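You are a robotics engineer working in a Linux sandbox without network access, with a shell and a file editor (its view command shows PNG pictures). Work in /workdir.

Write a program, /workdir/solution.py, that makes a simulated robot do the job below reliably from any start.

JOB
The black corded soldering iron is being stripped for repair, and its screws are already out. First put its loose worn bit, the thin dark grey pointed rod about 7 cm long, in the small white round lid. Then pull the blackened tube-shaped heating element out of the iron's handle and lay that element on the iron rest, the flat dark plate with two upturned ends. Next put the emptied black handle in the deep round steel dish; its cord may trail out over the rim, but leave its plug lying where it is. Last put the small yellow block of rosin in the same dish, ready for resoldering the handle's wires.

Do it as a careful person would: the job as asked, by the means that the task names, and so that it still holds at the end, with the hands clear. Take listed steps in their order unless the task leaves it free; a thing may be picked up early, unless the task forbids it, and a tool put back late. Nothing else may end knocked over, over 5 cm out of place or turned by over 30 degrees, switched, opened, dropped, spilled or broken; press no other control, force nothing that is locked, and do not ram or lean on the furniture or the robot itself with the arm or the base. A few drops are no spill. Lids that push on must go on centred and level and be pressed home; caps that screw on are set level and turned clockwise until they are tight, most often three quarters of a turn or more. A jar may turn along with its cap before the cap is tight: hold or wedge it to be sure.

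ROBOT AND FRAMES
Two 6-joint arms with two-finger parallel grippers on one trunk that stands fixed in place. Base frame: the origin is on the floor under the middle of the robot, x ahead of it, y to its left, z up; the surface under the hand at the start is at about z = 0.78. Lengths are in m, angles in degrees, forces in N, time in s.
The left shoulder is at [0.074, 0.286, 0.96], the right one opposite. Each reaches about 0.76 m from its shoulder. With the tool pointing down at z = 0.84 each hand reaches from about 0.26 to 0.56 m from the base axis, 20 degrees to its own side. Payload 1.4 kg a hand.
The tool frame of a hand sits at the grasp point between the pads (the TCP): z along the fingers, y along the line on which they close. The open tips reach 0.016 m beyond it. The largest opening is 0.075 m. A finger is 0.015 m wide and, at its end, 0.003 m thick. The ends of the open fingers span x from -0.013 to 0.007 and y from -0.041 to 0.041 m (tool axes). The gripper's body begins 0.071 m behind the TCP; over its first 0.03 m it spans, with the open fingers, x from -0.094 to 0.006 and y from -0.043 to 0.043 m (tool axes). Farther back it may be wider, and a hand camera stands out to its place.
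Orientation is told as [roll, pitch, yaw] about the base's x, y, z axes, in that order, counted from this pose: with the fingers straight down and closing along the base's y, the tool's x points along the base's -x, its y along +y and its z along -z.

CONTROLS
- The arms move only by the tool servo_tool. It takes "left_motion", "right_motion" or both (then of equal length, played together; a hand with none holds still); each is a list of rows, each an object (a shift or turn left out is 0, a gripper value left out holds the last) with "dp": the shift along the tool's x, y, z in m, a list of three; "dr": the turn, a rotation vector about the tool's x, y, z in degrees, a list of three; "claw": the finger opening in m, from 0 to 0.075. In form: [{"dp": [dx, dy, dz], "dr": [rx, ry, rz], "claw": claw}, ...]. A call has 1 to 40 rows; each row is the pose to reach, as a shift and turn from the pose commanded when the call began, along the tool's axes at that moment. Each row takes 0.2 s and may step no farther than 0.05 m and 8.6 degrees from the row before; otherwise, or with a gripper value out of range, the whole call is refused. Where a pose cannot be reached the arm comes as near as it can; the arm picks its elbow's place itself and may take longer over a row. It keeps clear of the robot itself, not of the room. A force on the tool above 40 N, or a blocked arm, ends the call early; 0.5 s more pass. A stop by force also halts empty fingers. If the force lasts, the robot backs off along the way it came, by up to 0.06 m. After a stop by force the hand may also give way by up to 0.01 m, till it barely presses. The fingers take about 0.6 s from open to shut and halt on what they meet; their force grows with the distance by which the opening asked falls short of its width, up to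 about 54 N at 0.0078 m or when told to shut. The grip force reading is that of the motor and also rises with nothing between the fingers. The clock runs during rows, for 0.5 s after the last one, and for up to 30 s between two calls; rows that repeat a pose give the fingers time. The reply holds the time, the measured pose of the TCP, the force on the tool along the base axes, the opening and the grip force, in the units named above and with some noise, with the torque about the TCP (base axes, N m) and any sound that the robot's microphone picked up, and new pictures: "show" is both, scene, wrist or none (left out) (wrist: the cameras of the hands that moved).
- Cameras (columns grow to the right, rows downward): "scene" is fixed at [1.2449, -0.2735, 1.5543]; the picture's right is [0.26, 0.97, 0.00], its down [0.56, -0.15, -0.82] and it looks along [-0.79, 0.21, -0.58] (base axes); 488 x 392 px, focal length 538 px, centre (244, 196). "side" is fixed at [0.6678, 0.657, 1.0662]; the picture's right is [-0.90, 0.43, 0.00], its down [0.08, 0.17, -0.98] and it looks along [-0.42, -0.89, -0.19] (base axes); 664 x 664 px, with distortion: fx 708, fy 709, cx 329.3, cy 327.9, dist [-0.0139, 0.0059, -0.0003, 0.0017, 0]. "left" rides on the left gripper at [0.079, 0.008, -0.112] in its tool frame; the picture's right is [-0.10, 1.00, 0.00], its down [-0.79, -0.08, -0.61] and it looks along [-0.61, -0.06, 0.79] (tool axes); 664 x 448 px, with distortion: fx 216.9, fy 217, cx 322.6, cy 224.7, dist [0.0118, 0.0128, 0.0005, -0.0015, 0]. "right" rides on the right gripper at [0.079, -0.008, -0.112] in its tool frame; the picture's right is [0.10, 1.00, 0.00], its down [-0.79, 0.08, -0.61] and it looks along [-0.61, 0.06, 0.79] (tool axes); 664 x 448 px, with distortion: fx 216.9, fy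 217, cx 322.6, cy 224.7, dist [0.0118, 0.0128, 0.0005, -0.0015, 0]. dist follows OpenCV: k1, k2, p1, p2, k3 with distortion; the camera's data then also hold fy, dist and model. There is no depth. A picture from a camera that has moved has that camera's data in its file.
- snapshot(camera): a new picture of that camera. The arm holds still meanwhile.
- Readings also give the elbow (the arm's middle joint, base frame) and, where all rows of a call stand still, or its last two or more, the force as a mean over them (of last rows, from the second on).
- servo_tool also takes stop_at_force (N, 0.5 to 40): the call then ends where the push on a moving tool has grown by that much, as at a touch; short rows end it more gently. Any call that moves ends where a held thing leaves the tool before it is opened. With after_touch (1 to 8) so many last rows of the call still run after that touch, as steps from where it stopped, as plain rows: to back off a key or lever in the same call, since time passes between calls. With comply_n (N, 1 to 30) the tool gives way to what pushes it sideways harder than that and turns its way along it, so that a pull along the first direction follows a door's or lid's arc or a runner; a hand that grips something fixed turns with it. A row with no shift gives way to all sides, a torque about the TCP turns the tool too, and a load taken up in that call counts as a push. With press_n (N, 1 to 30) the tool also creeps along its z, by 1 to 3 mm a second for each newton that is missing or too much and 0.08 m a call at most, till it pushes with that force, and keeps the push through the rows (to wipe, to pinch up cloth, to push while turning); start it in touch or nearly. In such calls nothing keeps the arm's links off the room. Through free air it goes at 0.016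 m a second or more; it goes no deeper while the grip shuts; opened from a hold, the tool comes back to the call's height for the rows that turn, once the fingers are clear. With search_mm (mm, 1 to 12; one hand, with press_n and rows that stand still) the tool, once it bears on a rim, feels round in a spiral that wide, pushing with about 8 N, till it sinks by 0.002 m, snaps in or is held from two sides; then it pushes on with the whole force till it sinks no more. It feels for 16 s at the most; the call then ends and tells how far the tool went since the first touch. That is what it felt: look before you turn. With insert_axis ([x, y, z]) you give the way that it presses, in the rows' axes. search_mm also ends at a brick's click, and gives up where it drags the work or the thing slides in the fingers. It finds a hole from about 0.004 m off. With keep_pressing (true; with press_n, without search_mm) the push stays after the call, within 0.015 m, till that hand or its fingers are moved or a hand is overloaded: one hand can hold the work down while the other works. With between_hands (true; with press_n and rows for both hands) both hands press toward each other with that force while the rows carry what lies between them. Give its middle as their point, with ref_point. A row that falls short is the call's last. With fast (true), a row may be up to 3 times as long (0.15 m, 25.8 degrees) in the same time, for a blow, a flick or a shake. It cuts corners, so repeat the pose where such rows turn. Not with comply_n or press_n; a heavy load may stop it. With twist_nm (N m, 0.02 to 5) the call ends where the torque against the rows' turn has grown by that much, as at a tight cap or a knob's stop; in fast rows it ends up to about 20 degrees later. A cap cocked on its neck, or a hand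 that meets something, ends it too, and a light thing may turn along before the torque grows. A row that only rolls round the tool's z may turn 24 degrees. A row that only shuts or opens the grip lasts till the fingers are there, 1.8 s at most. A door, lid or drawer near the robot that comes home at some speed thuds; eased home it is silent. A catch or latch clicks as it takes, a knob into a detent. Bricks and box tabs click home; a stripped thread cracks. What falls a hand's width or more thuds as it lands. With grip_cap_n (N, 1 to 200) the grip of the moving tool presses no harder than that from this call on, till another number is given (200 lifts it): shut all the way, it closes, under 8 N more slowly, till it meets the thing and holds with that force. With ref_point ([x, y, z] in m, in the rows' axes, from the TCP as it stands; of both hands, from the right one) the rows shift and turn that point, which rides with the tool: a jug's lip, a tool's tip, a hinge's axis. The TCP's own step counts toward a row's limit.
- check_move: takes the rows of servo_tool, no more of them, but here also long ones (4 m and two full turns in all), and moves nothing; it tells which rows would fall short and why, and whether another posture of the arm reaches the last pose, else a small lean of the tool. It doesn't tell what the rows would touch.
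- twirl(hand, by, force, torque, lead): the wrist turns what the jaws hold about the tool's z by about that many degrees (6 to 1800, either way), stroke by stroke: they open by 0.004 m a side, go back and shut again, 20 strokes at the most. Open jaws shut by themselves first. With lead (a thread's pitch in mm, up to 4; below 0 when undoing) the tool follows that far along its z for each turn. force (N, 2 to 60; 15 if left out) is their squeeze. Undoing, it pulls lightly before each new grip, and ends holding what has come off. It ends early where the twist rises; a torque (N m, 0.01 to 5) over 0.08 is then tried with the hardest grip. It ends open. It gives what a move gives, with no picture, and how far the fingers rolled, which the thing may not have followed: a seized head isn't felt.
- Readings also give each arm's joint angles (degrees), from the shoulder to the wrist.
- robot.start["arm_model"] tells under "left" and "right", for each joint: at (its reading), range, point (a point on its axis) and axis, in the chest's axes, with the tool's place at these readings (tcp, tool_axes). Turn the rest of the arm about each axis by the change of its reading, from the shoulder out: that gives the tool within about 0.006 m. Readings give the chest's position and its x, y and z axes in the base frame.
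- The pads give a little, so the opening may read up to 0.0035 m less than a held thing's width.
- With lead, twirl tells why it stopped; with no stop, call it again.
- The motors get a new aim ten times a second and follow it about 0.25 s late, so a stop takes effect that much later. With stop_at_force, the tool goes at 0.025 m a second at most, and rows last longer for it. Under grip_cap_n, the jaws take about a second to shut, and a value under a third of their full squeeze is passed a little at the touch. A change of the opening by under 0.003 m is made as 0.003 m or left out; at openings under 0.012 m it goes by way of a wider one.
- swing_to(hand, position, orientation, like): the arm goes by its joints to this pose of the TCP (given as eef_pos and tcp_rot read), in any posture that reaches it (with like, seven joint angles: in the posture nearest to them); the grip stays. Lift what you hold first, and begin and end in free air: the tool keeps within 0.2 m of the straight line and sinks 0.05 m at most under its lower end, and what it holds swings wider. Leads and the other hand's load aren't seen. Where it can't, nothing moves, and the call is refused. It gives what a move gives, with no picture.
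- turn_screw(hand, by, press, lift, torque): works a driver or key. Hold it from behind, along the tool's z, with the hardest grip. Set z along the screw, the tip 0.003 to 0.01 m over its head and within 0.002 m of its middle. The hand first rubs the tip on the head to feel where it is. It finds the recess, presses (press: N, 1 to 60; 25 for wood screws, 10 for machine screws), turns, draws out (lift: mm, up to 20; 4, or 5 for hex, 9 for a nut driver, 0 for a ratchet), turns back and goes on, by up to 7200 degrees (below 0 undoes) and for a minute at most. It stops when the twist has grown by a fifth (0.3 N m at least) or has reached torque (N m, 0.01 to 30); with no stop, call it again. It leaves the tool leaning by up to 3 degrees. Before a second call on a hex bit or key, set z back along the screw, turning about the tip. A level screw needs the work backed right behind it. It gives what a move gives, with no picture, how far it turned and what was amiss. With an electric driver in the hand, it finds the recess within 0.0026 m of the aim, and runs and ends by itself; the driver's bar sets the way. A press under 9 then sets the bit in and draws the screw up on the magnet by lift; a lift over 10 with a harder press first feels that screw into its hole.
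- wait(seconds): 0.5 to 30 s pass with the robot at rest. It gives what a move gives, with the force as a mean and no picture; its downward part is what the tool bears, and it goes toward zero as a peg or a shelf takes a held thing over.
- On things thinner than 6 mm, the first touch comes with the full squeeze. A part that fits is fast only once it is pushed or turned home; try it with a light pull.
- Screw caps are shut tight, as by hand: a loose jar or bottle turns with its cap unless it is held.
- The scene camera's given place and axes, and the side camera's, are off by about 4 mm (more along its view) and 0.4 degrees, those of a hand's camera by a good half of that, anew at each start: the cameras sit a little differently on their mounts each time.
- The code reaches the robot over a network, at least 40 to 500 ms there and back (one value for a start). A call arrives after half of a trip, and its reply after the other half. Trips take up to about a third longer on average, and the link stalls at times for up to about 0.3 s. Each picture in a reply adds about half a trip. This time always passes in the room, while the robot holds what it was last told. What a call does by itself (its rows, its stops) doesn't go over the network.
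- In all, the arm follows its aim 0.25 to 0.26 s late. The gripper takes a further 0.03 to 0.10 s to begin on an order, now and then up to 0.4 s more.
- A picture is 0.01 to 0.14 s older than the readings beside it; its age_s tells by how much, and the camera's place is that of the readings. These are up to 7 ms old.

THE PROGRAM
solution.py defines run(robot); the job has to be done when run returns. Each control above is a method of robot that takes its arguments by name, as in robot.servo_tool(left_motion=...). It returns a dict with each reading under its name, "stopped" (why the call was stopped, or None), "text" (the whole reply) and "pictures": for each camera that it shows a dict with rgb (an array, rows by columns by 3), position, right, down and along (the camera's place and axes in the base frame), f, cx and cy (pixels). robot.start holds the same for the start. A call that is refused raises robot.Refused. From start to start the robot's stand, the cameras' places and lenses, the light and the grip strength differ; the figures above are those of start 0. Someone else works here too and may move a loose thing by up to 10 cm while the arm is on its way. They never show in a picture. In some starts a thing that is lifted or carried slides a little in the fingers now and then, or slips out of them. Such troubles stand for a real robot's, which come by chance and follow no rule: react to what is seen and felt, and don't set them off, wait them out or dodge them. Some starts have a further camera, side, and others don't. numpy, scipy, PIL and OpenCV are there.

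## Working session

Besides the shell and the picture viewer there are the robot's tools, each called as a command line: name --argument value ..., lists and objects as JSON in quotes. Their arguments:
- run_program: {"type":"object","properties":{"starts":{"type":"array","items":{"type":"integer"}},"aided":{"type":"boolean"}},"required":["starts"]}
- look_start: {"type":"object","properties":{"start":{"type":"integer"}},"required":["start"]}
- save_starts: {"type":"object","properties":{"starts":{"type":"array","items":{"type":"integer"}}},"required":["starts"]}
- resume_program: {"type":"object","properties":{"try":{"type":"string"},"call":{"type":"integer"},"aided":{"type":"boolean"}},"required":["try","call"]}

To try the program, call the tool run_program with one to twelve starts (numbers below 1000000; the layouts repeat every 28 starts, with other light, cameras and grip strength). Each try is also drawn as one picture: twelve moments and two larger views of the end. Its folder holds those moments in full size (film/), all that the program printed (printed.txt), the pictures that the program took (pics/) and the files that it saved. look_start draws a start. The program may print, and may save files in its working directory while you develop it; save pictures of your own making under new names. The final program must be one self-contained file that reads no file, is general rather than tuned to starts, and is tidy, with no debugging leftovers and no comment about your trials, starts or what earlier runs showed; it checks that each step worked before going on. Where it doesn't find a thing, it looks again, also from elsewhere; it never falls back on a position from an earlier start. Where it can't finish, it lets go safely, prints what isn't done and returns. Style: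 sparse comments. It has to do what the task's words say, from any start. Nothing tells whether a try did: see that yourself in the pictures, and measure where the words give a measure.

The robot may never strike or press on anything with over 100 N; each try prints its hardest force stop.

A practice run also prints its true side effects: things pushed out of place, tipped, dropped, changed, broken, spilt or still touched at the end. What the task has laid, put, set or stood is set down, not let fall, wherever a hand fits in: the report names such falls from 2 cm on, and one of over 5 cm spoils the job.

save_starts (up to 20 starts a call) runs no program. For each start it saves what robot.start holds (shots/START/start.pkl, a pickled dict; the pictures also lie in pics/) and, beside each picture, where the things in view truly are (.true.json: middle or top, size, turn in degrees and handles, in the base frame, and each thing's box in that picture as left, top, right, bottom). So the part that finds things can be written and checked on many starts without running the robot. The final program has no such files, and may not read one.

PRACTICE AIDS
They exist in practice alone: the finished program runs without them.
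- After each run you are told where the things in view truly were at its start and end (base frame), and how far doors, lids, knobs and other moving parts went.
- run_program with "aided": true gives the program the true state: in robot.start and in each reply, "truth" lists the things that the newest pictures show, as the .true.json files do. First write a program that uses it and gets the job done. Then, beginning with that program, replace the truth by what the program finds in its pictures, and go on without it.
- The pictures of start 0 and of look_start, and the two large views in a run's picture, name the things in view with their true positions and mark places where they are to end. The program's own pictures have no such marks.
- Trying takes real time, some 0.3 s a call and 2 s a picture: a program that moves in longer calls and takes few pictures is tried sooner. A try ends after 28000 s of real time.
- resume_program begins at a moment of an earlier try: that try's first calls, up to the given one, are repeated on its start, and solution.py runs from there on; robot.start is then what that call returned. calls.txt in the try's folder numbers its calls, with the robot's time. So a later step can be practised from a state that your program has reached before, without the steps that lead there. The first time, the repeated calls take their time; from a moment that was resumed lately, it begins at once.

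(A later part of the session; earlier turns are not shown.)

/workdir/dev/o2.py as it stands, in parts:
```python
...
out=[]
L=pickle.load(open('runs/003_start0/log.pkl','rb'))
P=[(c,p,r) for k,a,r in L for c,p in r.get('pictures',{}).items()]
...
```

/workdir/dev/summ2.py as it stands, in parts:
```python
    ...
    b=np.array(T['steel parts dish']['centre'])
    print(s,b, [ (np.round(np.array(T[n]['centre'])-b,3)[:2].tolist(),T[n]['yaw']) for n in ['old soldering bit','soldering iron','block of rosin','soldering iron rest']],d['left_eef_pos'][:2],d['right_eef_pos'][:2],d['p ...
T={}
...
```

View /workdir/dev/m1.png

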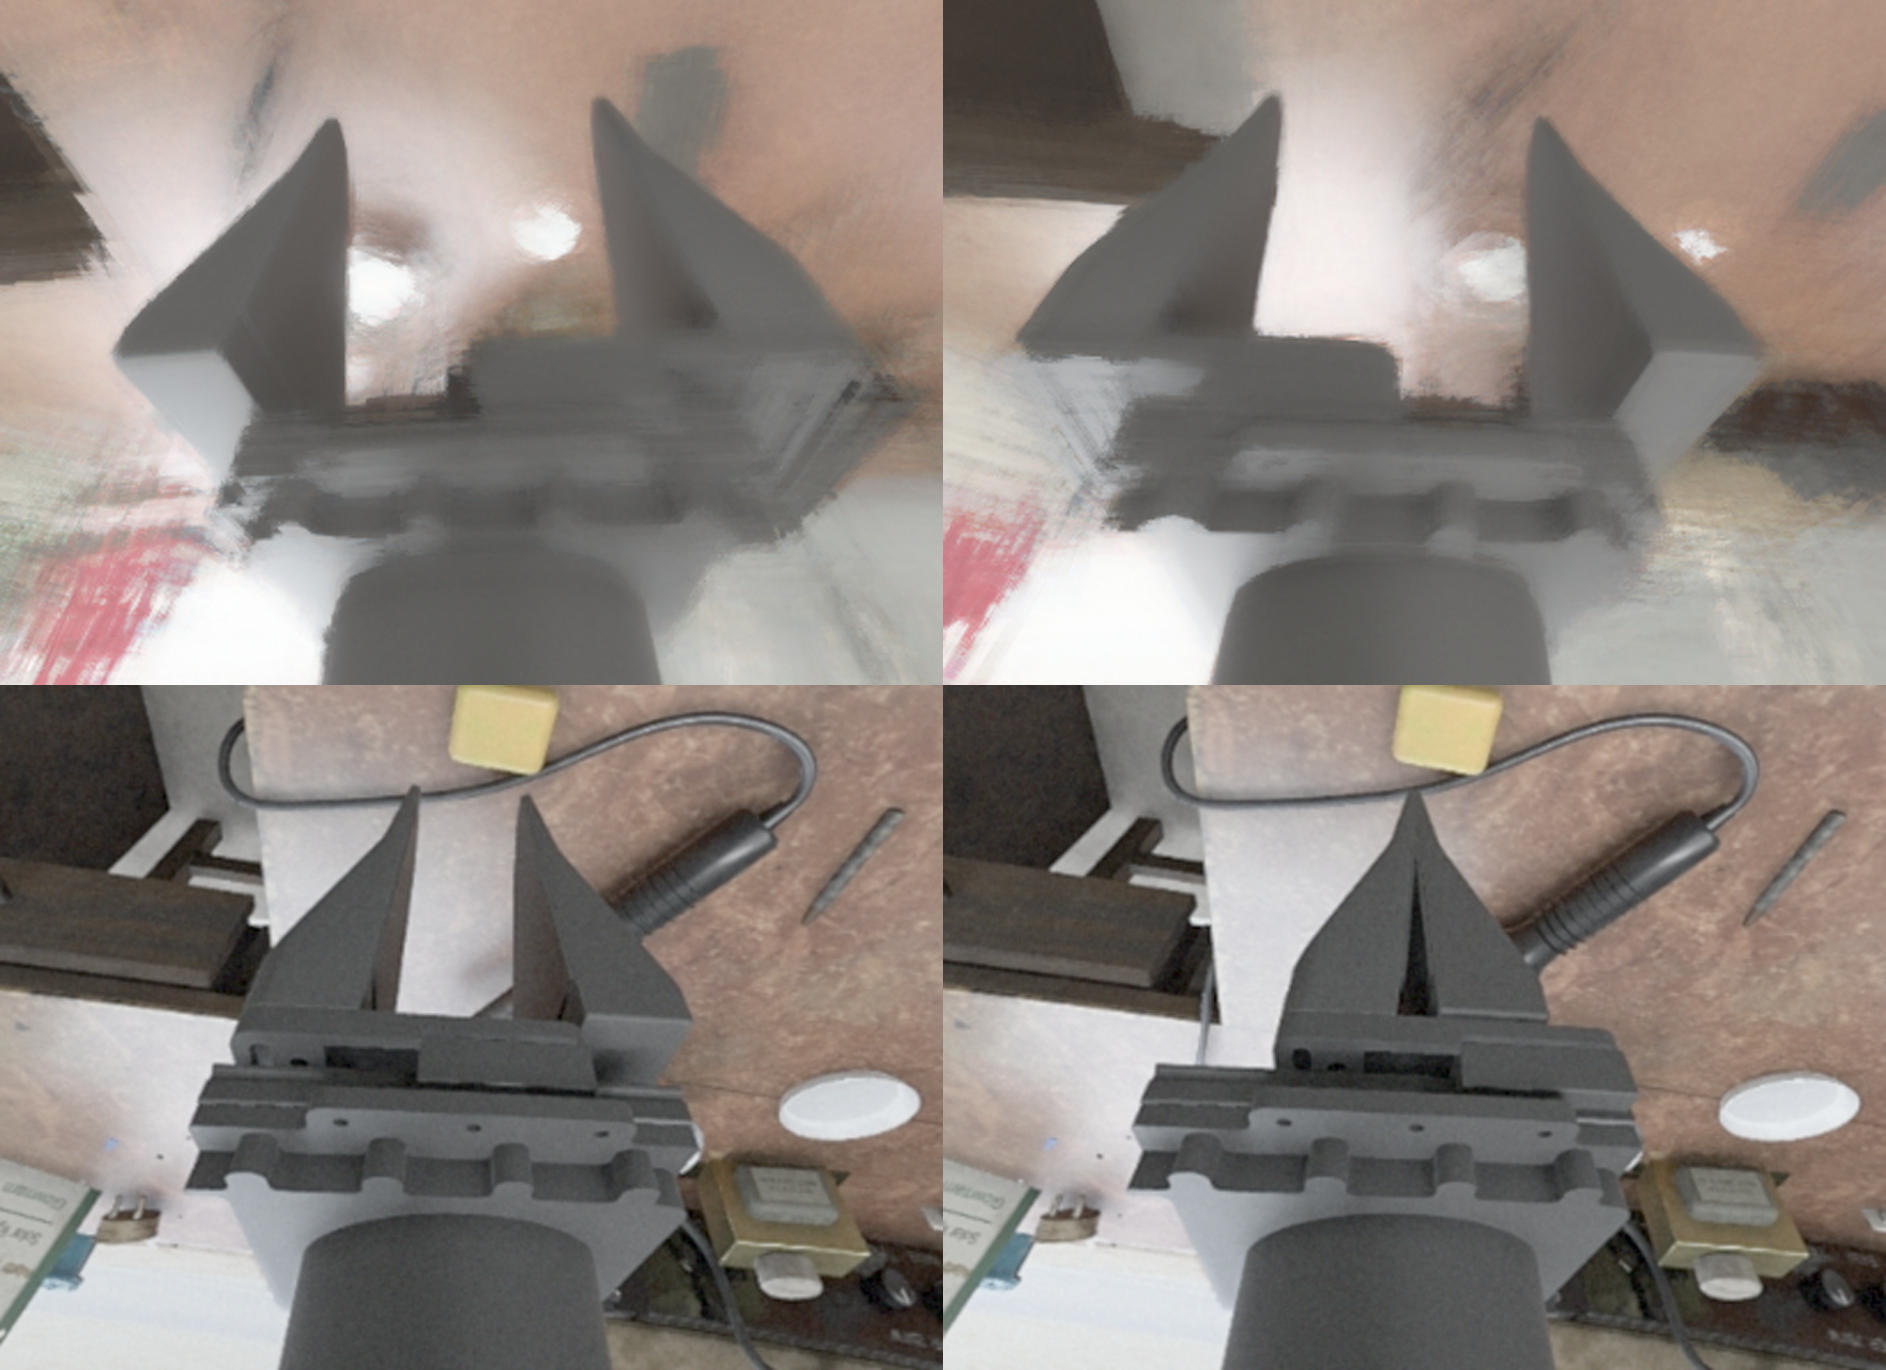

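```bash
cd /workdir; cat > dev/o3.py <<'E'
import pickle,cv2,numpy as np
from scipy.spatial.transform import Rotation as Rot
R0=np.diag([-1.,1,-1])
def proj(p,W):
    R=np.array([p['right'],p['down'],p['along']]); c=(W-p['position'])@R.T
    z=np.maximum(c[...,2],1e-3); x=c[...,0]/z; y=c[...,1]/z
    k1,k2,p1,p2,k3=p.get('dist',np.zeros(5)); r2=np.minimum(x*x+y*y,9); g=1+r2*(k1+r2*(k2+r2*k3))
    return np.stack([(x*g+2*p1*x*y+p2*(r2+2*x*x))*p['f']+p['cx'],(y*g+p1*(r2+2*y*y)+2*p2*x*y)*p.get('fy',p['f'])+p['cy']],-1)
out=[]
for s,h in [(2,'left'),(14,'left'),(31,'left'),(21,'right'),(11,'right'),(38,'right')]:
    d=pickle.load(open(f'shots/{s}/start.pkl','rb')); p=d['pictures']['side']
    Rt=Rot.from_euler('xyz',d[h+'_tcp_rot'],degrees=True).as_matrix()@R0; t=np.array(d[h+'_eef_pos'])
    c=proj(p,t+Rt@[-0.02,0,-0.09]); K=2.6
    A=np.array([[K,0,320-K*c[0]],[0,K,360-K*c[1]]])
    im=cv2.warpAffine((255*(p['rgb'][:,:,::-1]/255)**0.55).astype('u1'),A,(640,720),flags=cv2.INTER_CUBIC)
    if s in(11,38):
        G=[[0,y,z] for y in np.arange(-0.08,0.081,0.02) for z in np.arange(-0.2,0.021,0.02)]
    else:
        sg=1 if h=='left' else -1
        G=[[x,0.04*sg if z>-0.09 else 0,z] for x in np.arange(-0.12,0.101,0.02) for z in np.arange(-0.2,0.021,0.02)]
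    for g in G:
        u=proj(p,t+Rt@g); u=A@[u[0],u[1],1]
        cv2.circle(im,(int(u[0]),int(u[1])),2,(0,0,255) if (abs(g[2])<1e-6 or (abs(g[0])<1e-6 and s not in (11,38))) else (0,255,0),-1)
    out.append(im)
cv2.imwrite('dev/m1.png',np.vstack([np.hstack(out[:3]),np.hstack(out[3:])]))
E
python3 dev/o3.py
```

```text
(no output)
```

View /workdir/dev/m1.png

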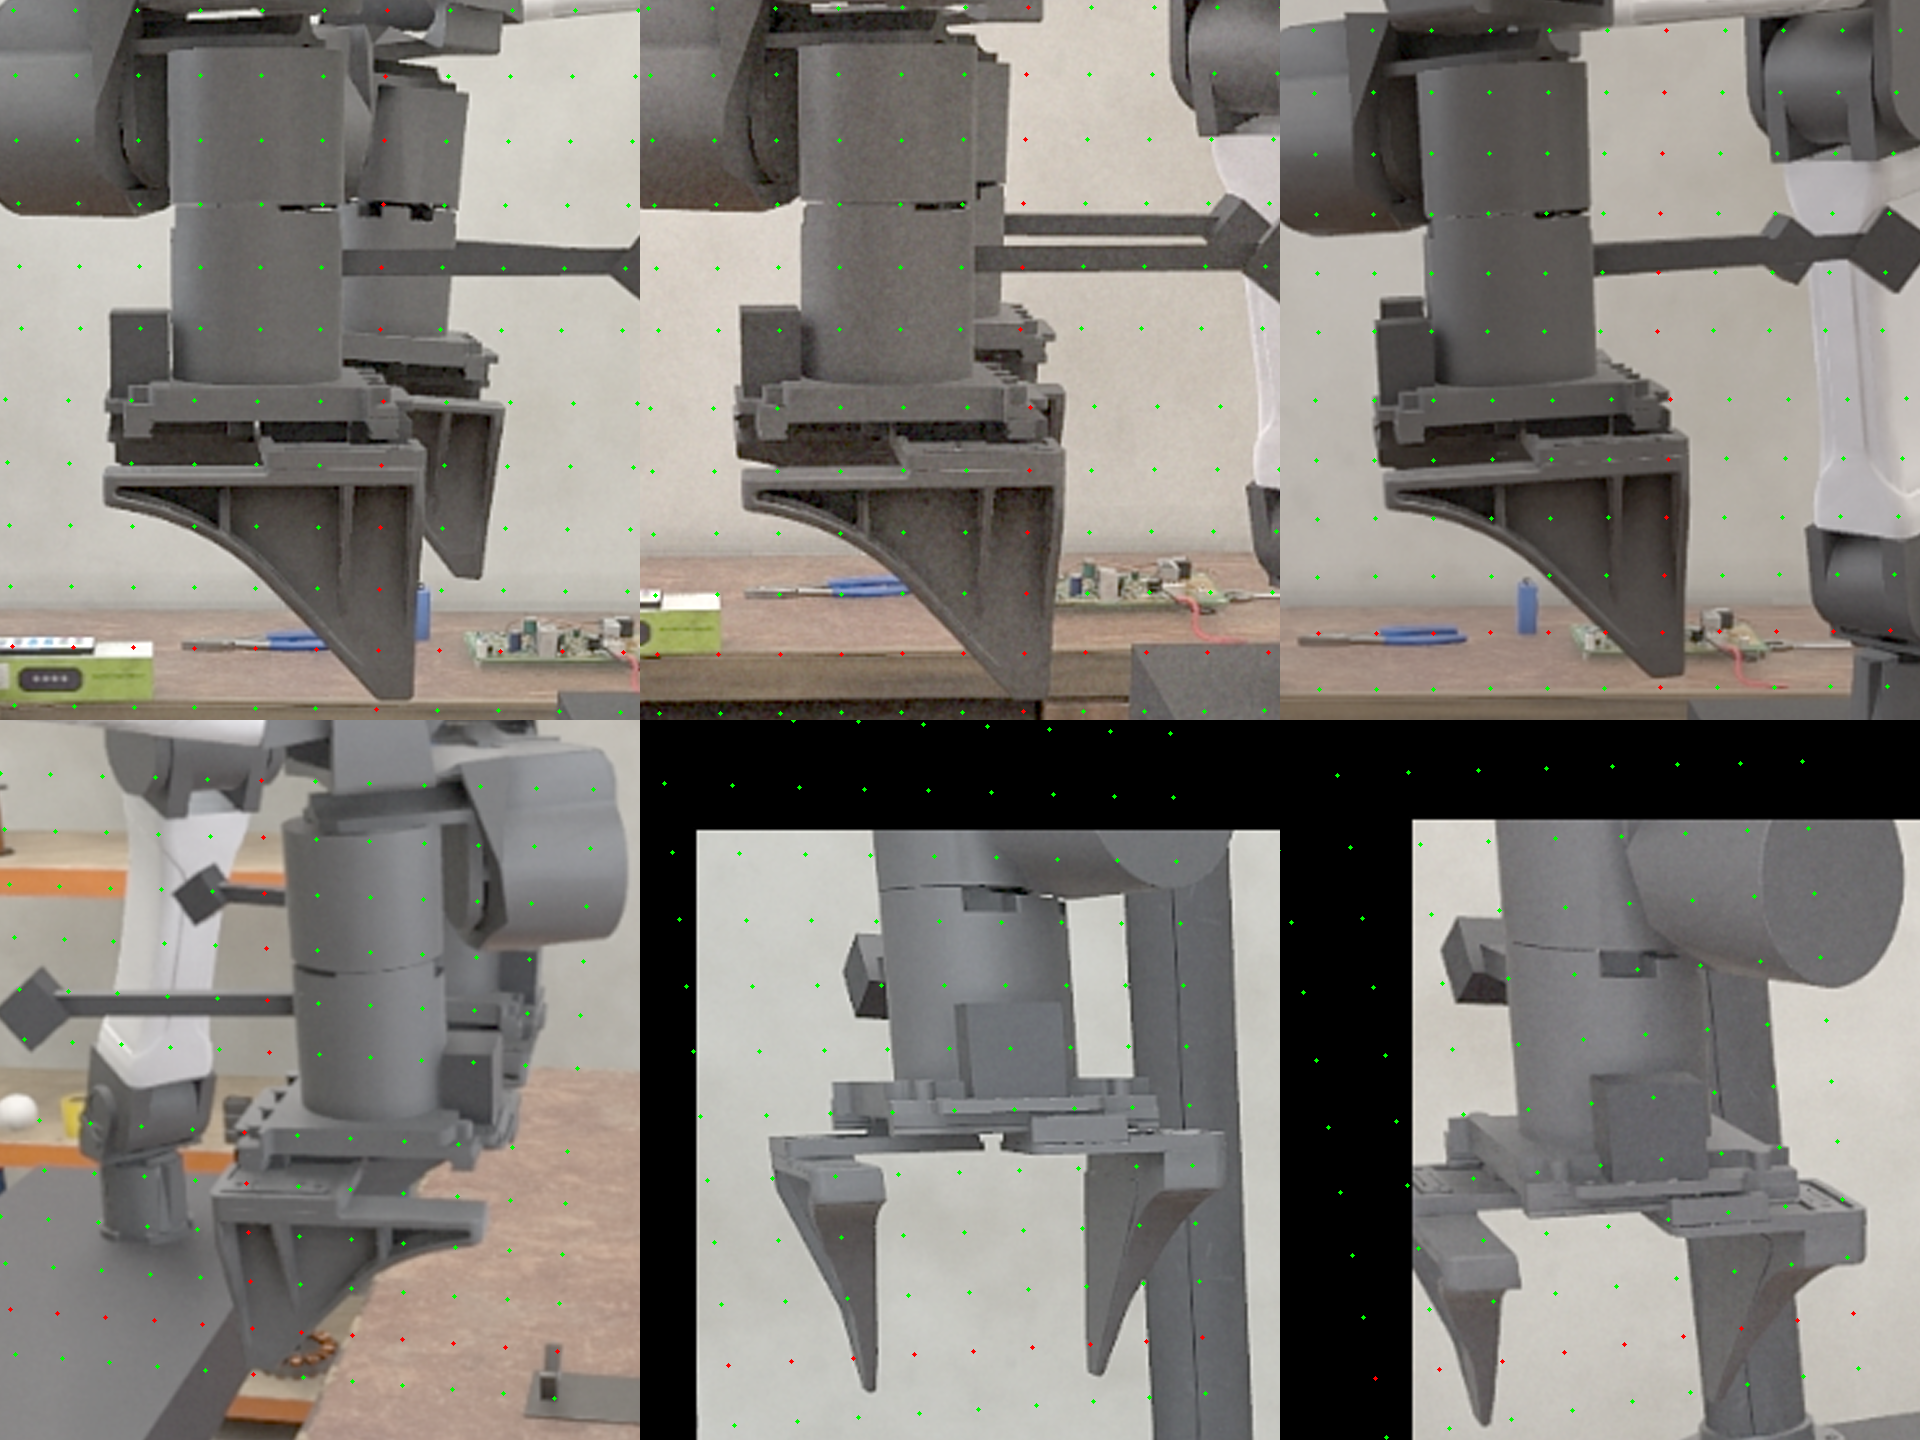

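```bash
cd /workdir; cat > dev/p1.py <<'E'
import pickle,cv2,numpy as np,time
from scipy.spatial.transform import Rotation as Rot
R0=np.diag([-1.,1,-1])
ZT=0.78
def rv(v): return Rot.from_rotvec(v).as_matrix()
def vr(R): return Rot.from_matrix(R).as_rotvec()
def ortho_R(M):
    u,_,v=np.linalg.svd(M); return u@v
X0,Y0,NX,NY,RES=0.10,-0.50,752,1152,0.001
MOUNT={}
for h,s in (('left',1),('right',-1)):
    T=np.eye(4); r=np.array([-0.0976*s,0.9952,0]); a=np.array([-0.6094,-0.0598*s,0.7906])
    T[:3,:3]=ortho_R(np.array([r,np.cross(a,r),a]).T); T[:3,3]=[0.079,0.008*s,-0.112]; MOUNT[h]=T
def hand_parts(w):
    P=[]
    for s in(1,-1):
        h=w/2
        P.append([[x,s*(h+y),z] for x,z,t in[(0.007,0.016,0.003),(-0.005,0.016,0.003),(-0.05,-0.035,0.012),(0.009,-0.058,0.028),(-0.05,-0.058,0.028)] for y in(0,t)])
        P.append([[x,s*(h+y),z] for x,z,t in[(-0.05,-0.035,0.012),(-0.092,-0.05,0.02),(-0.092,-0.07,0.028),(0.009,-0.07,0.028),(0.009,-0.056,0.028)] for y in(0,t)])
    P.append([[x,y,z] for x in(-0.094,0.009) for y in(-0.047,0.047) for z in(-0.06,-0.088)])
    P.append([[x,y,z] for x in(-0.09,-0.012) for y in(-0.03,0.03) for z in(-0.08,-0.16)])
    return [np.array(p) for p in P]
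class View:
    def __init__(s,name,p,r):
        s.name=name; s.rgb=p['rgb']; s.K=np.array([[p['f'],0,p['cx']],[0,p.get('fy',p['f']),p['cy']],[0,0,1]]); s.dist=np.array(p.get('dist',np.zeros(5)),float)
        s.T=np.eye(4); s.T[:3,:3]=ortho_R(np.array([p['right'],p['down'],p['along']]).T); s.T[:3,3]=p['position']; s.T0=s.T.copy()
        s.free=np.ones(s.rgb.shape[:2],'u1'); s.q=None
        if name in MOUNT:
            s.q=np.radians(r[name+'_joint angles']); s.w=r[name+'_grip_width']
            M=MOUNT[name]
            for P in hand_parts(s.w):
                cv2.fillConvexPoly(s.free,cv2.convexHull(s.pix((P-M[:3,3])@M[:3,:3]).astype('i4')),0)
            s.free=cv2.erode(s.free,np.ones((13,13),'u1'))
        s.tex=None
    def pix(s,c):
        z=np.maximum(c[...,2],1e-3); x=c[...,0]/z; y=c[...,1]/z
        k1,k2,p1,p2,k3=s.dist; r2=np.minimum(x*x+y*y,6); g=1+r2*(k1+r2*(k2+r2*k3))
        return np.stack([(x*g+2*p1*x*y+p2*(r2+2*x*x))*s.K[0,0]+s.K[0,2],(y*g+p1*(r2+2*y*y)+2*p2*x*y)*s.K[1,1]+s.K[1,2]],-1)
    def local(s,W,T=None):
        T=s.T if T is None else T
        return (W-T[:3,3])@T[:3,:3]
    def project(s,W): return s.pix(s.local(W))
    def rectify(s):
        k=8
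        X,Y=np.meshgrid(X0+(np.arange(NX//k)*k+(k-1)/2)*RES,Y0+(np.arange(NY//k)*k+(k-1)/2)*RES,indexing='ij')
        c=s.local(np.dstack([X,Y,X*0+ZT])); uv=np.clip(s.pix(c),-2000,3000).astype('f4')
        J=np.stack([np.gradient(uv,axis=0),np.gradient(uv,axis=1)],-1)/k
        a=(J**2).sum((2,3)); d=np.abs(np.linalg.det(J)); smin=np.sqrt(np.maximum(a-np.sqrt(np.maximum(a*a-4*d*d,0)),0)/2)
        s.fine=np.where(c[...,2]>0.01,smin,0)
        m=cv2.resize(uv,(NY,NX),interpolation=cv2.INTER_LINEAR)
        f=cv2.GaussianBlur(s.rgb.astype('f4'),(0,0),1.5)+8
        red=np.log(f[...,0]/(f[...,2]+f[...,1])*2); lum=f.mean(2)
        s.bench=(s.free>0)&(lum>60)&(lum<250)&((red>0.08)|(lum>150))&(f[...,1]-f[...,2]<0.25*lum)
        s.bench=cv2.erode(s.bench.astype('u1'),np.ones((5,5),'u1'))
        ok=cv2.remap(s.bench,m,None,cv2.INTER_NEAREST)*(cv2.resize(s.fine.astype('f4'),(NY,NX))>0.22)
        g=cv2.remap(np.log(s.rgb[...,:2].astype('f4').mean(2)+20),m,None,cv2.INTER_CUBIC)
        w=ok.astype('f4'); blur=lambda a,sg:cv2.GaussianBlur(a,(0,0),sg)
        hp=(blur(g*w,1.0)/(blur(w,1.0)+1e-6)-blur(g*w,4)/(blur(w,4)+1e-6))*w
        sd=np.sqrt(blur(hp*hp,6)/(blur(w,6)+1e-6))
        s.tex=np.clip(hp/(sd+0.004),-2.5,2.5); s.ok=w; s.Tr=s.T.copy(); s.cover=cv2.resize(w,(NY//k,NX//k),interpolation=cv2.INTER_AREA)
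def match(A,B,reach,half=16,step=3):
    both=cv2.blur(A.cover,(4,4))*cv2.blur(B.cover,(4,4))>0.6
    out=[]
    for i,j in np.argwhere(both[::step,::step])*step*8:
        m=half+reach
        if i<half or j<half or i+half>=NX or j+half>=NY: continue
        t=A.tex[i-half:i+half+1,j-half:j+half+1]; i0,j0=max(i-m,0),max(j-m,0)
        c=cv2.matchTemplate(B.tex[i0:i+m+1,j0:j+m+1],t,cv2.TM_CCOEFF_NORMED)
        _,best,_,(b,a)=cv2.minMaxLoc(c)
        if best<0.4 or a==0 or b==0 or a==c.shape[0]-1 or b==c.shape[1]-1: continue
        g=np.array([c[a+1,b]-c[a-1,b],c[a,b+1]-c[a,b-1]])/2; x=(c[a+1,b+1]+c[a-1,b-1]-c[a+1,b-1]-c[a-1,b+1])/4
        H=np.array([[c[a+1,b]+c[a-1,b]-2*best,x],[x,c[a,b+1]+c[a,b-1]-2*best]])
        if np.linalg.eigvalsh(H)[1]>-0.012: continue
        d=-np.linalg.solve(H,g)
        out.append([i,j,i0+half+a+d[0],j0+half+b+d[1],best])
    out=np.array(out,'f8').reshape(-1,5)
    if len(out)<10: return None
    H,inl=cv2.findHomography(out[:,:2].copy(),out[:,2:4].copy(),cv2.RANSAC,1.5 if reach<10 else 2.5,maxIters=3000)
    if H is None or inl.sum()<10: return None
    o=out[inl[:,0]>0]
    W=lambda p:np.c_[X0+p[:,0]*RES,Y0+p[:,1]*RES,np.full(len(p),ZT)]
    ra=A.local(W(o[:,:2]),A.Tr); rb=B.local(W(o[:,2:4]),B.Tr)
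    ii,jj=(o[:,:2]//8).astype(int).T
    sig=np.sqrt(0.25**2+(0.2/np.maximum(A.fine[ii,jj],.2))**2+(0.2/np.maximum(B.fine[ii,jj],.2))**2)*1e-3
    return dict(A=A,B=B,ra=ra,rb=rb,sig=sig,n=len(out),tot=int(both[::step,::step].sum()),ncc=o[:,4].mean(),h=A.Tr[2,3]+B.Tr[2,3]-2*ZT)
def hit(T,r):
    d=r@T[:3,:3].T; t=(ZT-T[2,3])/d[:,2]; v=d*t[:,None]; P=T[:3,3]+v
    Q=np.zeros((len(r),2,3)); Q[:,0,0]=Q[:,1,1]=1; Q[:,:,2]=-d[:,:2]/d[:,2:]
    S=np.zeros((len(r),3,3)); S[:,0,1],S[:,0,2],S[:,1,0],S[:,1,2],S[:,2,0],S[:,2,1]=v[:,2],-v[:,1],-v[:,2],v[:,0],v[:,1],-v[:,0]
    return P[:,:2],np.concatenate([Q,Q@S],2)
def adjust(V,links,it=5):
    ix={id(v):6*i for i,v in enumerate(V)}
    for _ in range(it):
        H=np.zeros((6*len(V),)*2); g=np.zeros(6*len(V))
        for l in links:
            A,B=l['A'],l['B']; pa,Ja=hit(A.T,l['ra']); pb,Jb=hit(B.T,l['rb'])
            h=A.T[2,3]+B.T[2,3]-2*ZT
            e=(pa-pb); J=np.concatenate([Ja,-Jb],2); J[:,:,2]-=e/h; J[:,:,8]-=e/h
            e=e/l['sig'][:,None]*l['h']/h; J=J/l['sig'][:,None,None]*l['h']/h
            w=1/np.sqrt(1+(e**2).sum(1)/4) if _>1 else np.ones(len(e))
            l['rms']=np.sqrt(np.median(((pa-pb)**2).sum(1)))*1000
            J=(J*w[:,None,None]).reshape(-1,12); e=(e*w[:,None]).ravel()
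            k=np.r_[ix[id(A)]:ix[id(A)]+6,ix[id(B)]:ix[id(B)]+6]
            H[np.ix_(k,k)]+=J.T@J; g[k]+=J.T@e
        for v in V:
            i=ix[id(v)]; J=np.eye(6)
            if v.name in MOUNT:
                Mi=np.linalg.inv(MOUNT[v.name]); t=(v.T@Mi)[:3,3]; e=np.r_[t-(v.T0@Mi)[:3,3],vr(v.T[:3,:3]@v.T0[:3,:3].T)]
                a=t-v.T[:3,3]; J[:3,3:]=np.array([[0,a[2],-a[1]],[-a[2],0,a[0]],[a[1],-a[0],0]]); s=np.r_[[0.008]*3,[0.07]*3]
            else:
                e=np.r_[v.T[:3,3]-v.T0[:3,3],vr(v.T[:3,:3]@v.T0[:3,:3].T)]; s=np.r_[[0.004]*3,[0.005]*3]
            J=J/s[:,None]; H[i:i+6,i:i+6]+=J.T@J; g[i:i+6]+=J.T@(e/s)
        d=-np.linalg.solve(H,g)
        for v in V:
            i=ix[id(v)]; v.T[:3,3]+=d[i:i+3]; v.T[:3,:3]=rv(d[i+3:i+6])@v.T[:3,:3]
def views(L):
    out=[]; last=None; seen=set()
    for k,a,r in L:
        if 'left_eef_pos' in r: last=r
        for c,p in r.get('pictures',{}).items():
            if c not in MOUNT:
                if c in seen: continue
                seen.add(c)
            out.append(View(c,p,last))
    return out
def build(allv,verbose=True):
    V=[]; links=[]
    for v in allv:
        t0=time.time()
        prev=[u for u in V if u.name==v.name]
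        if prev: 
            u=prev[-1]; Mi=np.linalg.inv(MOUNT[v.name]); t=v.T0@Mi; t[:3,:3]=u.T[:3,:3]@u.T0[:3,:3].T@t[:3,:3]; v.T=t@MOUNT[v.name]
        v.rectify(); V.append(v)
        cand=sorted(V[:-1],key=lambda u:-(u.cover*v.cover*np.minimum(np.minimum(u.fine,v.fine),0.8)**2).sum())[:5]
        new=[l for l in (match(v,u,45) for u in cand[:3]) if l]
        if verbose: print(len(V)-1,v.name,'coarse',[(V.index(l['B']),len(l['ra']),l['n'],l['tot'],round(l['ncc'],2)) for l in new])
        if not new: continue
        adjust(V,links+new)
        for u in [v]+cand:
            if np.abs(u.T-u.Tr).max()>0.003: u.rectify()
        new=[l for l in (match(v,u,5) for u in cand) if l]
        links+=new; adjust(V,links,4)
        if verbose: print('     fine',[(V.index(l['B']),len(l['ra']),l['n'],l['tot'],round(l['ncc'],2),round(l['rms'],2)) for l in new],round(time.time()-t0,2))
    return V,links
if __name__=='__main__':
    np.set_printoptions(suppress=True,linewidth=200,legacy='1.25')
    L=pickle.load(open('runs/003_start0/log.pkl','rb'))
    V,links=build(views(L))
    for i,v in enumerate(V):
        Mi=np.linalg.inv(MOUNT[v.name]) if v.name in MOUNT else np.eye(4)
        a,b=v.T@Mi,v.T0@Mi
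        print(i,v.name,b[:3,3].round(3),'dp',((a[:3,3]-b[:3,3])*1000).round(1),'dr',np.degrees(vr(a[:3,:3]@b[:3,:3].T)).round(2),'tool dp',(b[:3,:3].T@(a[:3,3]-b[:3,3])*1000).round(1),'dr',np.degrees(vr(b[:3,:3].T@a[:3,:3])).round(2),None if v.q is None else np.degrees(v.q).round(0))
    o=[]
    for i in (0,1,2,9,15,20):
        o.append(np.clip(V[i].tex*50+128,0,255).astype('u1')[:600,100:1000]*V[i].ok[:600,100:1000].astype('u1'))
    cv2.imwrite('dev/m1.png',np.vstack([np.hstack(o[i:i+2]) for i in (0,2,4)]))
E
python3 dev/p1.py
```

```text
0 scene coarse []
1 right coarse [(0, 148, 194, 280, 0.65)]
     fine [(0, 236, 240, 302, 0.69, 0.27)] 0.21
2 left coarse [(1, 184, 211, 226, 0.82), (0, 256, 296, 344, 0.69)]
     fine [(1, 208, 215, 225, 0.8, 0.16), (0, 275, 277, 341, 0.69, 0.3)] 0.27
3 side coarse [(2, 158, 171, 180, 0.79), (1, 152, 175, 185, 0.77), (0, 156, 183, 235, 0.69)]
     fine [(2, 174, 174, 182, 0.77, 0.14), (1, 170, 170, 186, 0.77, 0.17), (0, 167, 167, 241, 0.68, 0.25)] 0.3
4 left coarse [(2, 304, 323, 333, 0.86), (1, 184, 201, 201, 0.82), (3, 133, 150, 159, 0.8)]
     fine [(2, 301, 312, 333, 0.86, 0.13), (1, 63, 63, 201, 0.85, 0.11), (3, 146, 146, 159, 0.78, 0.14), (0, 60, 62, 321, 0.69, 0.31)] 0.35
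5 left coarse [(4, 364, 394, 407, 0.89), (2, 308, 334, 340, 0.85), (1, 191, 206, 208, 0.81)]
     fine [(4, 387, 391, 407, 0.88, 0.15), (2, 322, 332, 340, 0.84, 0.15), (1, 146, 146, 208, 0.81, 0.15), (3, 151, 152, 166, 0.76, 0.13), (0, 256, 258, 326, 0.69, 0.26)] 0.52
6 left coarse [(5, 371, 399, 411, 0.9), (4, 372, 397, 408, 0.88), (2, 311, 331, 345, 0.85)]
     fine [(5, 376, 378, 411, 0.89, 0.12), (4, 387, 391, 408, 0.88, 0.13), (2, 173, 175, 345, 0.87, 0.11), (1, 163, 163, 210, 0.81, 0.14), (3, 142, 142, 167, 0.78, 0.12)] 0.58
7 left coarse [(6, 337, 362, 380, 0.87), (5, 333, 360, 375, 0.87), (4, 342, 362, 378, 0.88)]
     fine [(6, 270, 280, 379, 0.87, 0.12), (5, 353, 357, 378, 0.86, 0.14), (4, 312, 317, 378, 0.88, 0.12), (2, 344, 344, 355, 0.85, 0.14), (1, 195, 199, 207, 0.8, 0.15)] 0.61
8 left coarse [(5, 259, 286, 298, 0.85), (4, 261, 278, 290, 0.86), (6, 257, 280, 298, 0.85)]
     fine [(5, 285, 286, 311, 0.85, 0.15), (4, 240, 243, 303, 0.87, 0.11), (6, 222, 223, 313, 0.85, 0.12), (7, 254, 258, 285, 0.84, 0.15), (2, 258, 268, 287, 0.84, 0.16)] 0.55
9 left coarse [(8, 160, 174, 184, 0.83), (6, 155, 177, 184, 0.83), (5, 154, 172, 182, 0.84)]
     fine [(8, 144, 149, 184, 0.83, 0.16), (6, 108, 109, 184, 0.84, 0.14), (5, 121, 124, 182, 0.85, 0.14), (4, 106, 109, 178, 0.84, 0.12), (7, 149, 150, 166, 0.81, 0.16)] 0.34
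10 left coarse [(9, 198, 208, 214, 0.88), (8, 156, 179, 186, 0.83), (6, 154, 176, 182, 0.83)]
     fine [(9, 208, 210, 214, 0.88, 0.13), (8, 158, 162, 186, 0.83, 0.15), (6, 109, 111, 182, 0.82, 0.14), (5, 117, 121, 182, 0.83, 0.16), (4, 107, 110, 179, 0.83, 0.13)] 0.36
11 left coarse [(7, 95, 110, 115, 0.86), (6, 91, 103, 110, 0.85), (5, 96, 105, 110, 0.84)]
     fine [(7, 115, 116, 121, 0.84, 0.16), (6, 104, 105, 113, 0.83, 0.18), (5, 107, 108, 113, 0.83, 0.19), (4, 106, 107, 110, 0.83, 0.19), (8, 74, 74, 80, 0.83, 0.18)] 0.3
12 left coarse [(11, 59, 75, 75, 0.84), (3, 77, 90, 98, 0.78), (5, 71, 85, 87, 0.75)]
     fine [(11, 72, 72, 73, 0.84, 0.16), (3, 86, 86, 96, 0.77, 0.14), (5, 80, 80, 87, 0.75, 0.23), (4, 71, 71, 84, 0.77, 0.19), (6, 63, 64, 88, 0.78, 0.14)] 0.26
13 left coarse [(5, 171, 185, 191, 0.85), (4, 172, 188, 192, 0.86), (6, 169, 187, 191, 0.86)]
     fine [(5, 162, 163, 191, 0.86, 0.14), (4, 173, 174, 192, 0.86, 0.15), (6, 178, 178, 191, 0.85, 0.14), (8, 108, 108, 136, 0.85, 0.13), (7, 128, 128, 167, 0.85, 0.16)] 0.36
14 left coarse [(7, 248, 276, 286, 0.86), (2, 242, 266, 276, 0.84), (6, 223, 250, 259, 0.85)]
     fine [(7, 280, 284, 290, 0.84, 0.13), (2, 262, 268, 282, 0.84, 0.14), (6, 220, 220, 260, 0.84, 0.13), (5, 244, 245, 258, 0.83, 0.13), (4, 233, 234, 257, 0.84, 0.12)] 0.54
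15 right coarse [(1, 252, 267, 274, 0.84), (2, 222, 247, 257, 0.81), (7, 187, 214, 230, 0.82)]
     fine [(1, 277, 277, 284, 0.83, 0.14), (2, 239, 245, 254, 0.8, 0.16), (7, 215, 217, 230, 0.79, 0.15), (6, 196, 197, 231, 0.8, 0.16), (5, 220, 220, 231, 0.79, 0.17)] 0.51
16 right coarse [(8, 66, 77, 83, 0.83), (15, 106, 117, 124, 0.84), (5, 94, 101, 107, 0.78)]
     fine [(8, 85, 86, 88, 0.8, 0.12), (15, 114, 115, 120, 0.83, 0.15), (5, 105, 105, 106, 0.77, 0.19), (6, 100, 100, 107, 0.77, 0.17), (4, 100, 100, 101, 0.78, 0.17)] 0.32
17 right coarse [(16, 77, 95, 98, 0.82), (1, 82, 90, 95, 0.78), (15, 71, 83, 87, 0.79)]
     fine [(16, 92, 92, 93, 0.81, 0.11), (1, 85, 86, 89, 0.77, 0.17), (15, 80, 83, 87, 0.8, 0.13), (8, 68, 69, 70, 0.74, 0.16), (9, 54, 54, 56, 0.76, 0.16)] 0.29
18 right coarse [(1, 148, 162, 165, 0.82), (15, 132, 150, 152, 0.83), (7, 128, 144, 151, 0.78)]
     fine [(1, 167, 167, 167, 0.8, 0.18), (15, 151, 152, 154, 0.81, 0.18), (7, 144, 144, 151, 0.78, 0.21), (2, 145, 145, 148, 0.79, 0.22), (6, 128, 129, 137, 0.76, 0.2)] 0.39
19 right coarse [(16, 58, 67, 71, 0.81), (2, 102, 110, 118, 0.77), (15, 80, 95, 99, 0.8)]
     fine [(16, 70, 71, 77, 0.79, 0.16), (2, 115, 116, 121, 0.75, 0.23), (15, 98, 98, 99, 0.8, 0.17), (1, 104, 104, 107, 0.79, 0.19), (7, 93, 95, 96, 0.79, 0.18)] 0.33
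20 right coarse [(12, 58, 61, 65, 0.79), (16, 36, 43, 46, 0.85), (0, 97, 112, 128, 0.69)]
     fine [(12, 59, 59, 63, 0.81, 0.14), (16, 42, 42, 46, 0.85, 0.1), (0, 106, 107, 132, 0.68, 0.24), (3, 92, 92, 107, 0.73, 0.2), (5, 70, 70, 73, 0.74, 0.2)] 0.31
21 right coarse [(15, 124, 138, 139, 0.81), (1, 127, 137, 138, 0.8), (2, 120, 124, 128, 0.8)]
     fine [(15, 136, 139, 144, 0.82, 0.13), (1, 135, 139, 144, 0.83, 0.13), (2, 123, 126, 132, 0.8, 0.14), (7, 111, 113, 117, 0.8, 0.14), (10, 90, 90, 94, 0.81, 0.11)] 0.45
22 right coarse [(21, 97, 110, 113, 0.9), (15, 127, 137, 142, 0.84), (1, 126, 130, 136, 0.83)]
     fine [(21, 112, 112, 112, 0.9, 0.08), (15, 137, 137, 142, 0.84, 0.11), (1, 130, 131, 134, 0.84, 0.12), (2, 118, 119, 126, 0.83, 0.13), (7, 114, 114, 120, 0.81, 0.14)] 0.42
23 right coarse [(22, 123, 134, 142, 0.9), (15, 142, 150, 155, 0.84), (21, 103, 113, 116, 0.9)]
     fine [(22, 137, 137, 142, 0.89, 0.09), (15, 144, 146, 151, 0.83, 0.12), (21, 116, 116, 117, 0.9, 0.09), (1, 138, 139, 147, 0.83, 0.11), (2, 134, 135, 144, 0.81, 0.12)] 0.4
24 right coarse [(23, 146, 157, 165, 0.91), (22, 125, 135, 144, 0.89), (15, 143, 151, 158, 0.84)]
     fine [(23, 153, 154, 159, 0.92, 0.08), (22, 139, 139, 144, 0.88, 0.1), (15, 144, 146, 153, 0.83, 0.13), (21, 123, 123, 123, 0.91, 0.09), (1, 142, 145, 151, 0.84, 0.13)] 0.42
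0 scene [ 1.245 -0.274  1.554] dp [-6.8  3.5 -1. ] dr [-0.23 -0.43 -0.24] tool dp [ 1.6 -3.5  6.7] dr [-0.47  0.13  0.23] None
1 right [ 0.319 -0.232  1.014] dp [-1.6 -2.2  2.3] dr [-2.76  0.97  3.23] tool dp [ 1.5 -2.1 -2.4] dr [ 2.75  0.99 -3.24] [12.  9.  0. 88. 84. 90. 13.]
2 left [0.27  0.045 1.014] dp [ 1.2  2.4 -0.2] dr [ 0.59 -0.58 -1.61] tool dp [-1.2  2.4  0.2] dr [-0.57 -0.58  1.62] [45. 20.  0. 73. 86. 90. 45.]
3 side [0.668 0.657 1.066] dp [2.8 3.1 3.7] dr [ 0.16 -0.03  0.09] tool dp [-1.2 -2.9 -4.6] dr [-0.16 -0.08 -0.06] None
4 left [0.33  0.149 0.949] dp [1.1 2.8 1.4] dr [ 0.46 -0.44 -1.7 ] tool dp [-1.1  2.8 -1.3] dr [-0.46 -0.45  1.69] [26. 17.  0. 92. 71. 90. 26.]
5 left [0.33  0.149 0.95 ] dp [0.7 2.4 0.8] dr [ 0.44 -0.33 -1.78] tool dp [-0.7  2.4 -0.8] dr [-0.43 -0.32  1.78] [26. 17.  0. 92. 71. 90. 26.]
6 left [0.329 0.149 0.95 ] dp [0.9 2.  1.3] dr [ 0.37 -0.53 -1.77] tool dp [-0.9  1.9 -1.3] dr [-0.37 -0.52  1.77] [25. 17.  0. 92. 71. 90. 26.]
7 left [0.328 0.175 0.975] dp [2.6 1.7 0.6] dr [-0.1  -0.82 -1.75] tool dp [-2.4  1.7 -1.1] dr [-0.26 -0.81  1.73] [20. 24.  0. 79. 88. 86. 19.]
8 left [0.33  0.099 0.898] dp [1.9 4.2 1.2] dr [ 0.39 -0.39 -1.54] tool dp [-1.9  4.2 -1.2] dr [-0.39 -0.38  1.54] [32. 24.  0. 94. 62. 90. 32.]
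9 left [0.301 0.018 0.859] dp [ 3.   4.6 -0.3] dr [ 0.54 -0.49 -1.52] tool dp [-3.   4.6  0.3] dr [-0.53 -0.49  1.53] [45. 32.  0. 90. 57. 90. 45.]
10 left [0.299 0.019 0.858] dp [ 2.6  4.7 -0.6] dr [ 0.66 -0.49 -1.53] tool dp [-2.6  4.7  0.6] dr [-0.67 -0.49  1.52] [45. 32.  0. 91. 57. 90. 44.]
11 left [0.33 0.1  0.9 ] dp [1.1 0.4 0.3] dr [ 0.13 -0.59 -1.87] tool dp [-0.2  1.2 -0.3] dr [-0.58 -0.18  1.87] [ 39.  25.   0.  92.  63.  90. -21.]
12 left [0.45  0.12  0.868] dp [-0.2  3.9  1.8] dr [ 0.84 -0.38 -1.6 ] tool dp [ 0.8  3.6 -2.2] dr [-0.33 -0.08  1.81] [25. 30.  0. 93. 38. 92.  5.]
13 left [0.35 0.22 0.87] dp [-0.4  2.2  2.5] dr [ 0.76 -0.32 -1.71] tool dp [-0.5  2.2 -2.5] dr [-0.12 -0.32  1.87] [ 16.   3.   0. 127.  30.  96.  16.]
14 left [0.301 0.35  1.   ] dp [1.  2.2 1.8] dr [-0.09 -0.55 -1.7 ] tool dp [-1.   2.2 -1.8] dr [ 0.08 -0.54  1.7 ] [-10.   4.   0.  96.  80.  90. -10.]
15 right [ 0.32  -0.215  1.008] dp [ 0.3 -2.7  2.6] dr [-2.69  0.64  3.37] tool dp [-0.1 -2.7 -2.6] dr [ 2.98  0.65 -3.12] [15. 14.  0. 83. 87. 88. 15.]
16 right [ 0.309 -0.1    0.899] dp [-1.2 -5.8 -0.9] dr [-3.64  0.08  3.16] tool dp [-2.1 -5.5  0.9] dr [ 3.12 -1.87 -3.16] [ 32.  17.   0. 104.  59.  90.  64.]
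17 right [ 0.31  -0.101  0.871] dp [-1.2 -6.4 -1.1] dr [-4.71  0.02  2.87] tool dp [-1.7 -6.   2. ] dr [ 2.38 -2.49 -4.31] [ 44.  12.   0. 117.  45. 114.  75.]
18 right [ 0.309 -0.101  0.921] dp [ 0.5 -7.9 -3.5] dr [-4.43 -0.78  2.36] tool dp [ 5.7 -6.4  1.2] dr [ 2.54  2.25 -3.78] [ 39.  -1.   0. 120.  36.  89.  -1.]
19 right [ 0.31  -0.101  0.921] dp [ 3.9 -6.6 -3.5] dr [-3.6  -0.96  2.79] tool dp [ 7.4 -3.9  0.4] dr [-0.31  3.61 -2.92] [ 34.   4.   0. 113.  48.  69. -53.]
20 right [ 0.5   -0.061  0.92 ] dp [-3.1 -2.5 -2.5] dr [-4.21  0.16  2.44] tool dp [ 4.6 -0.6  0.6] dr [ 2.21  2.24 -3.72] [29. 40.  0. 66. 50. 89. -1.]
21 right [ 0.249 -0.181  0.871] dp [ 0.7 -6.4  0.6] dr [-3.48  0.24  3.49] tool dp [-0.7 -6.4 -0.7] dr [ 3.48  0.23 -3.49] [ 27.   4.   0. 127.  50.  90.  27.]
22 right [ 0.249 -0.181  0.871] dp [ 1.  -6.6  0.9] dr [-3.35  0.15  3.36] tool dp [-1.  -6.6 -0.9] dr [ 3.35  0.15 -3.36] [ 27.   4.   0. 127.  50.  90.  27.]
23 right [ 0.249 -0.181  0.871] dp [ 0.7 -6.3  1. ] dr [-3.37  0.21  3.44] tool dp [-0.7 -6.3 -1. ] dr [ 3.36  0.22 -3.44] [ 27.   4.   0. 127.  50.  90.  27.]
24 right [ 0.249 -0.181  0.871] dp [ 0.8 -6.4  1. ] dr [-3.37  0.22  3.44] tool dp [-0.7 -6.4 -1. ] dr [ 3.36  0.23 -3.44] [ 27.   4.   0. 127.  50.  90.  27.]
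```

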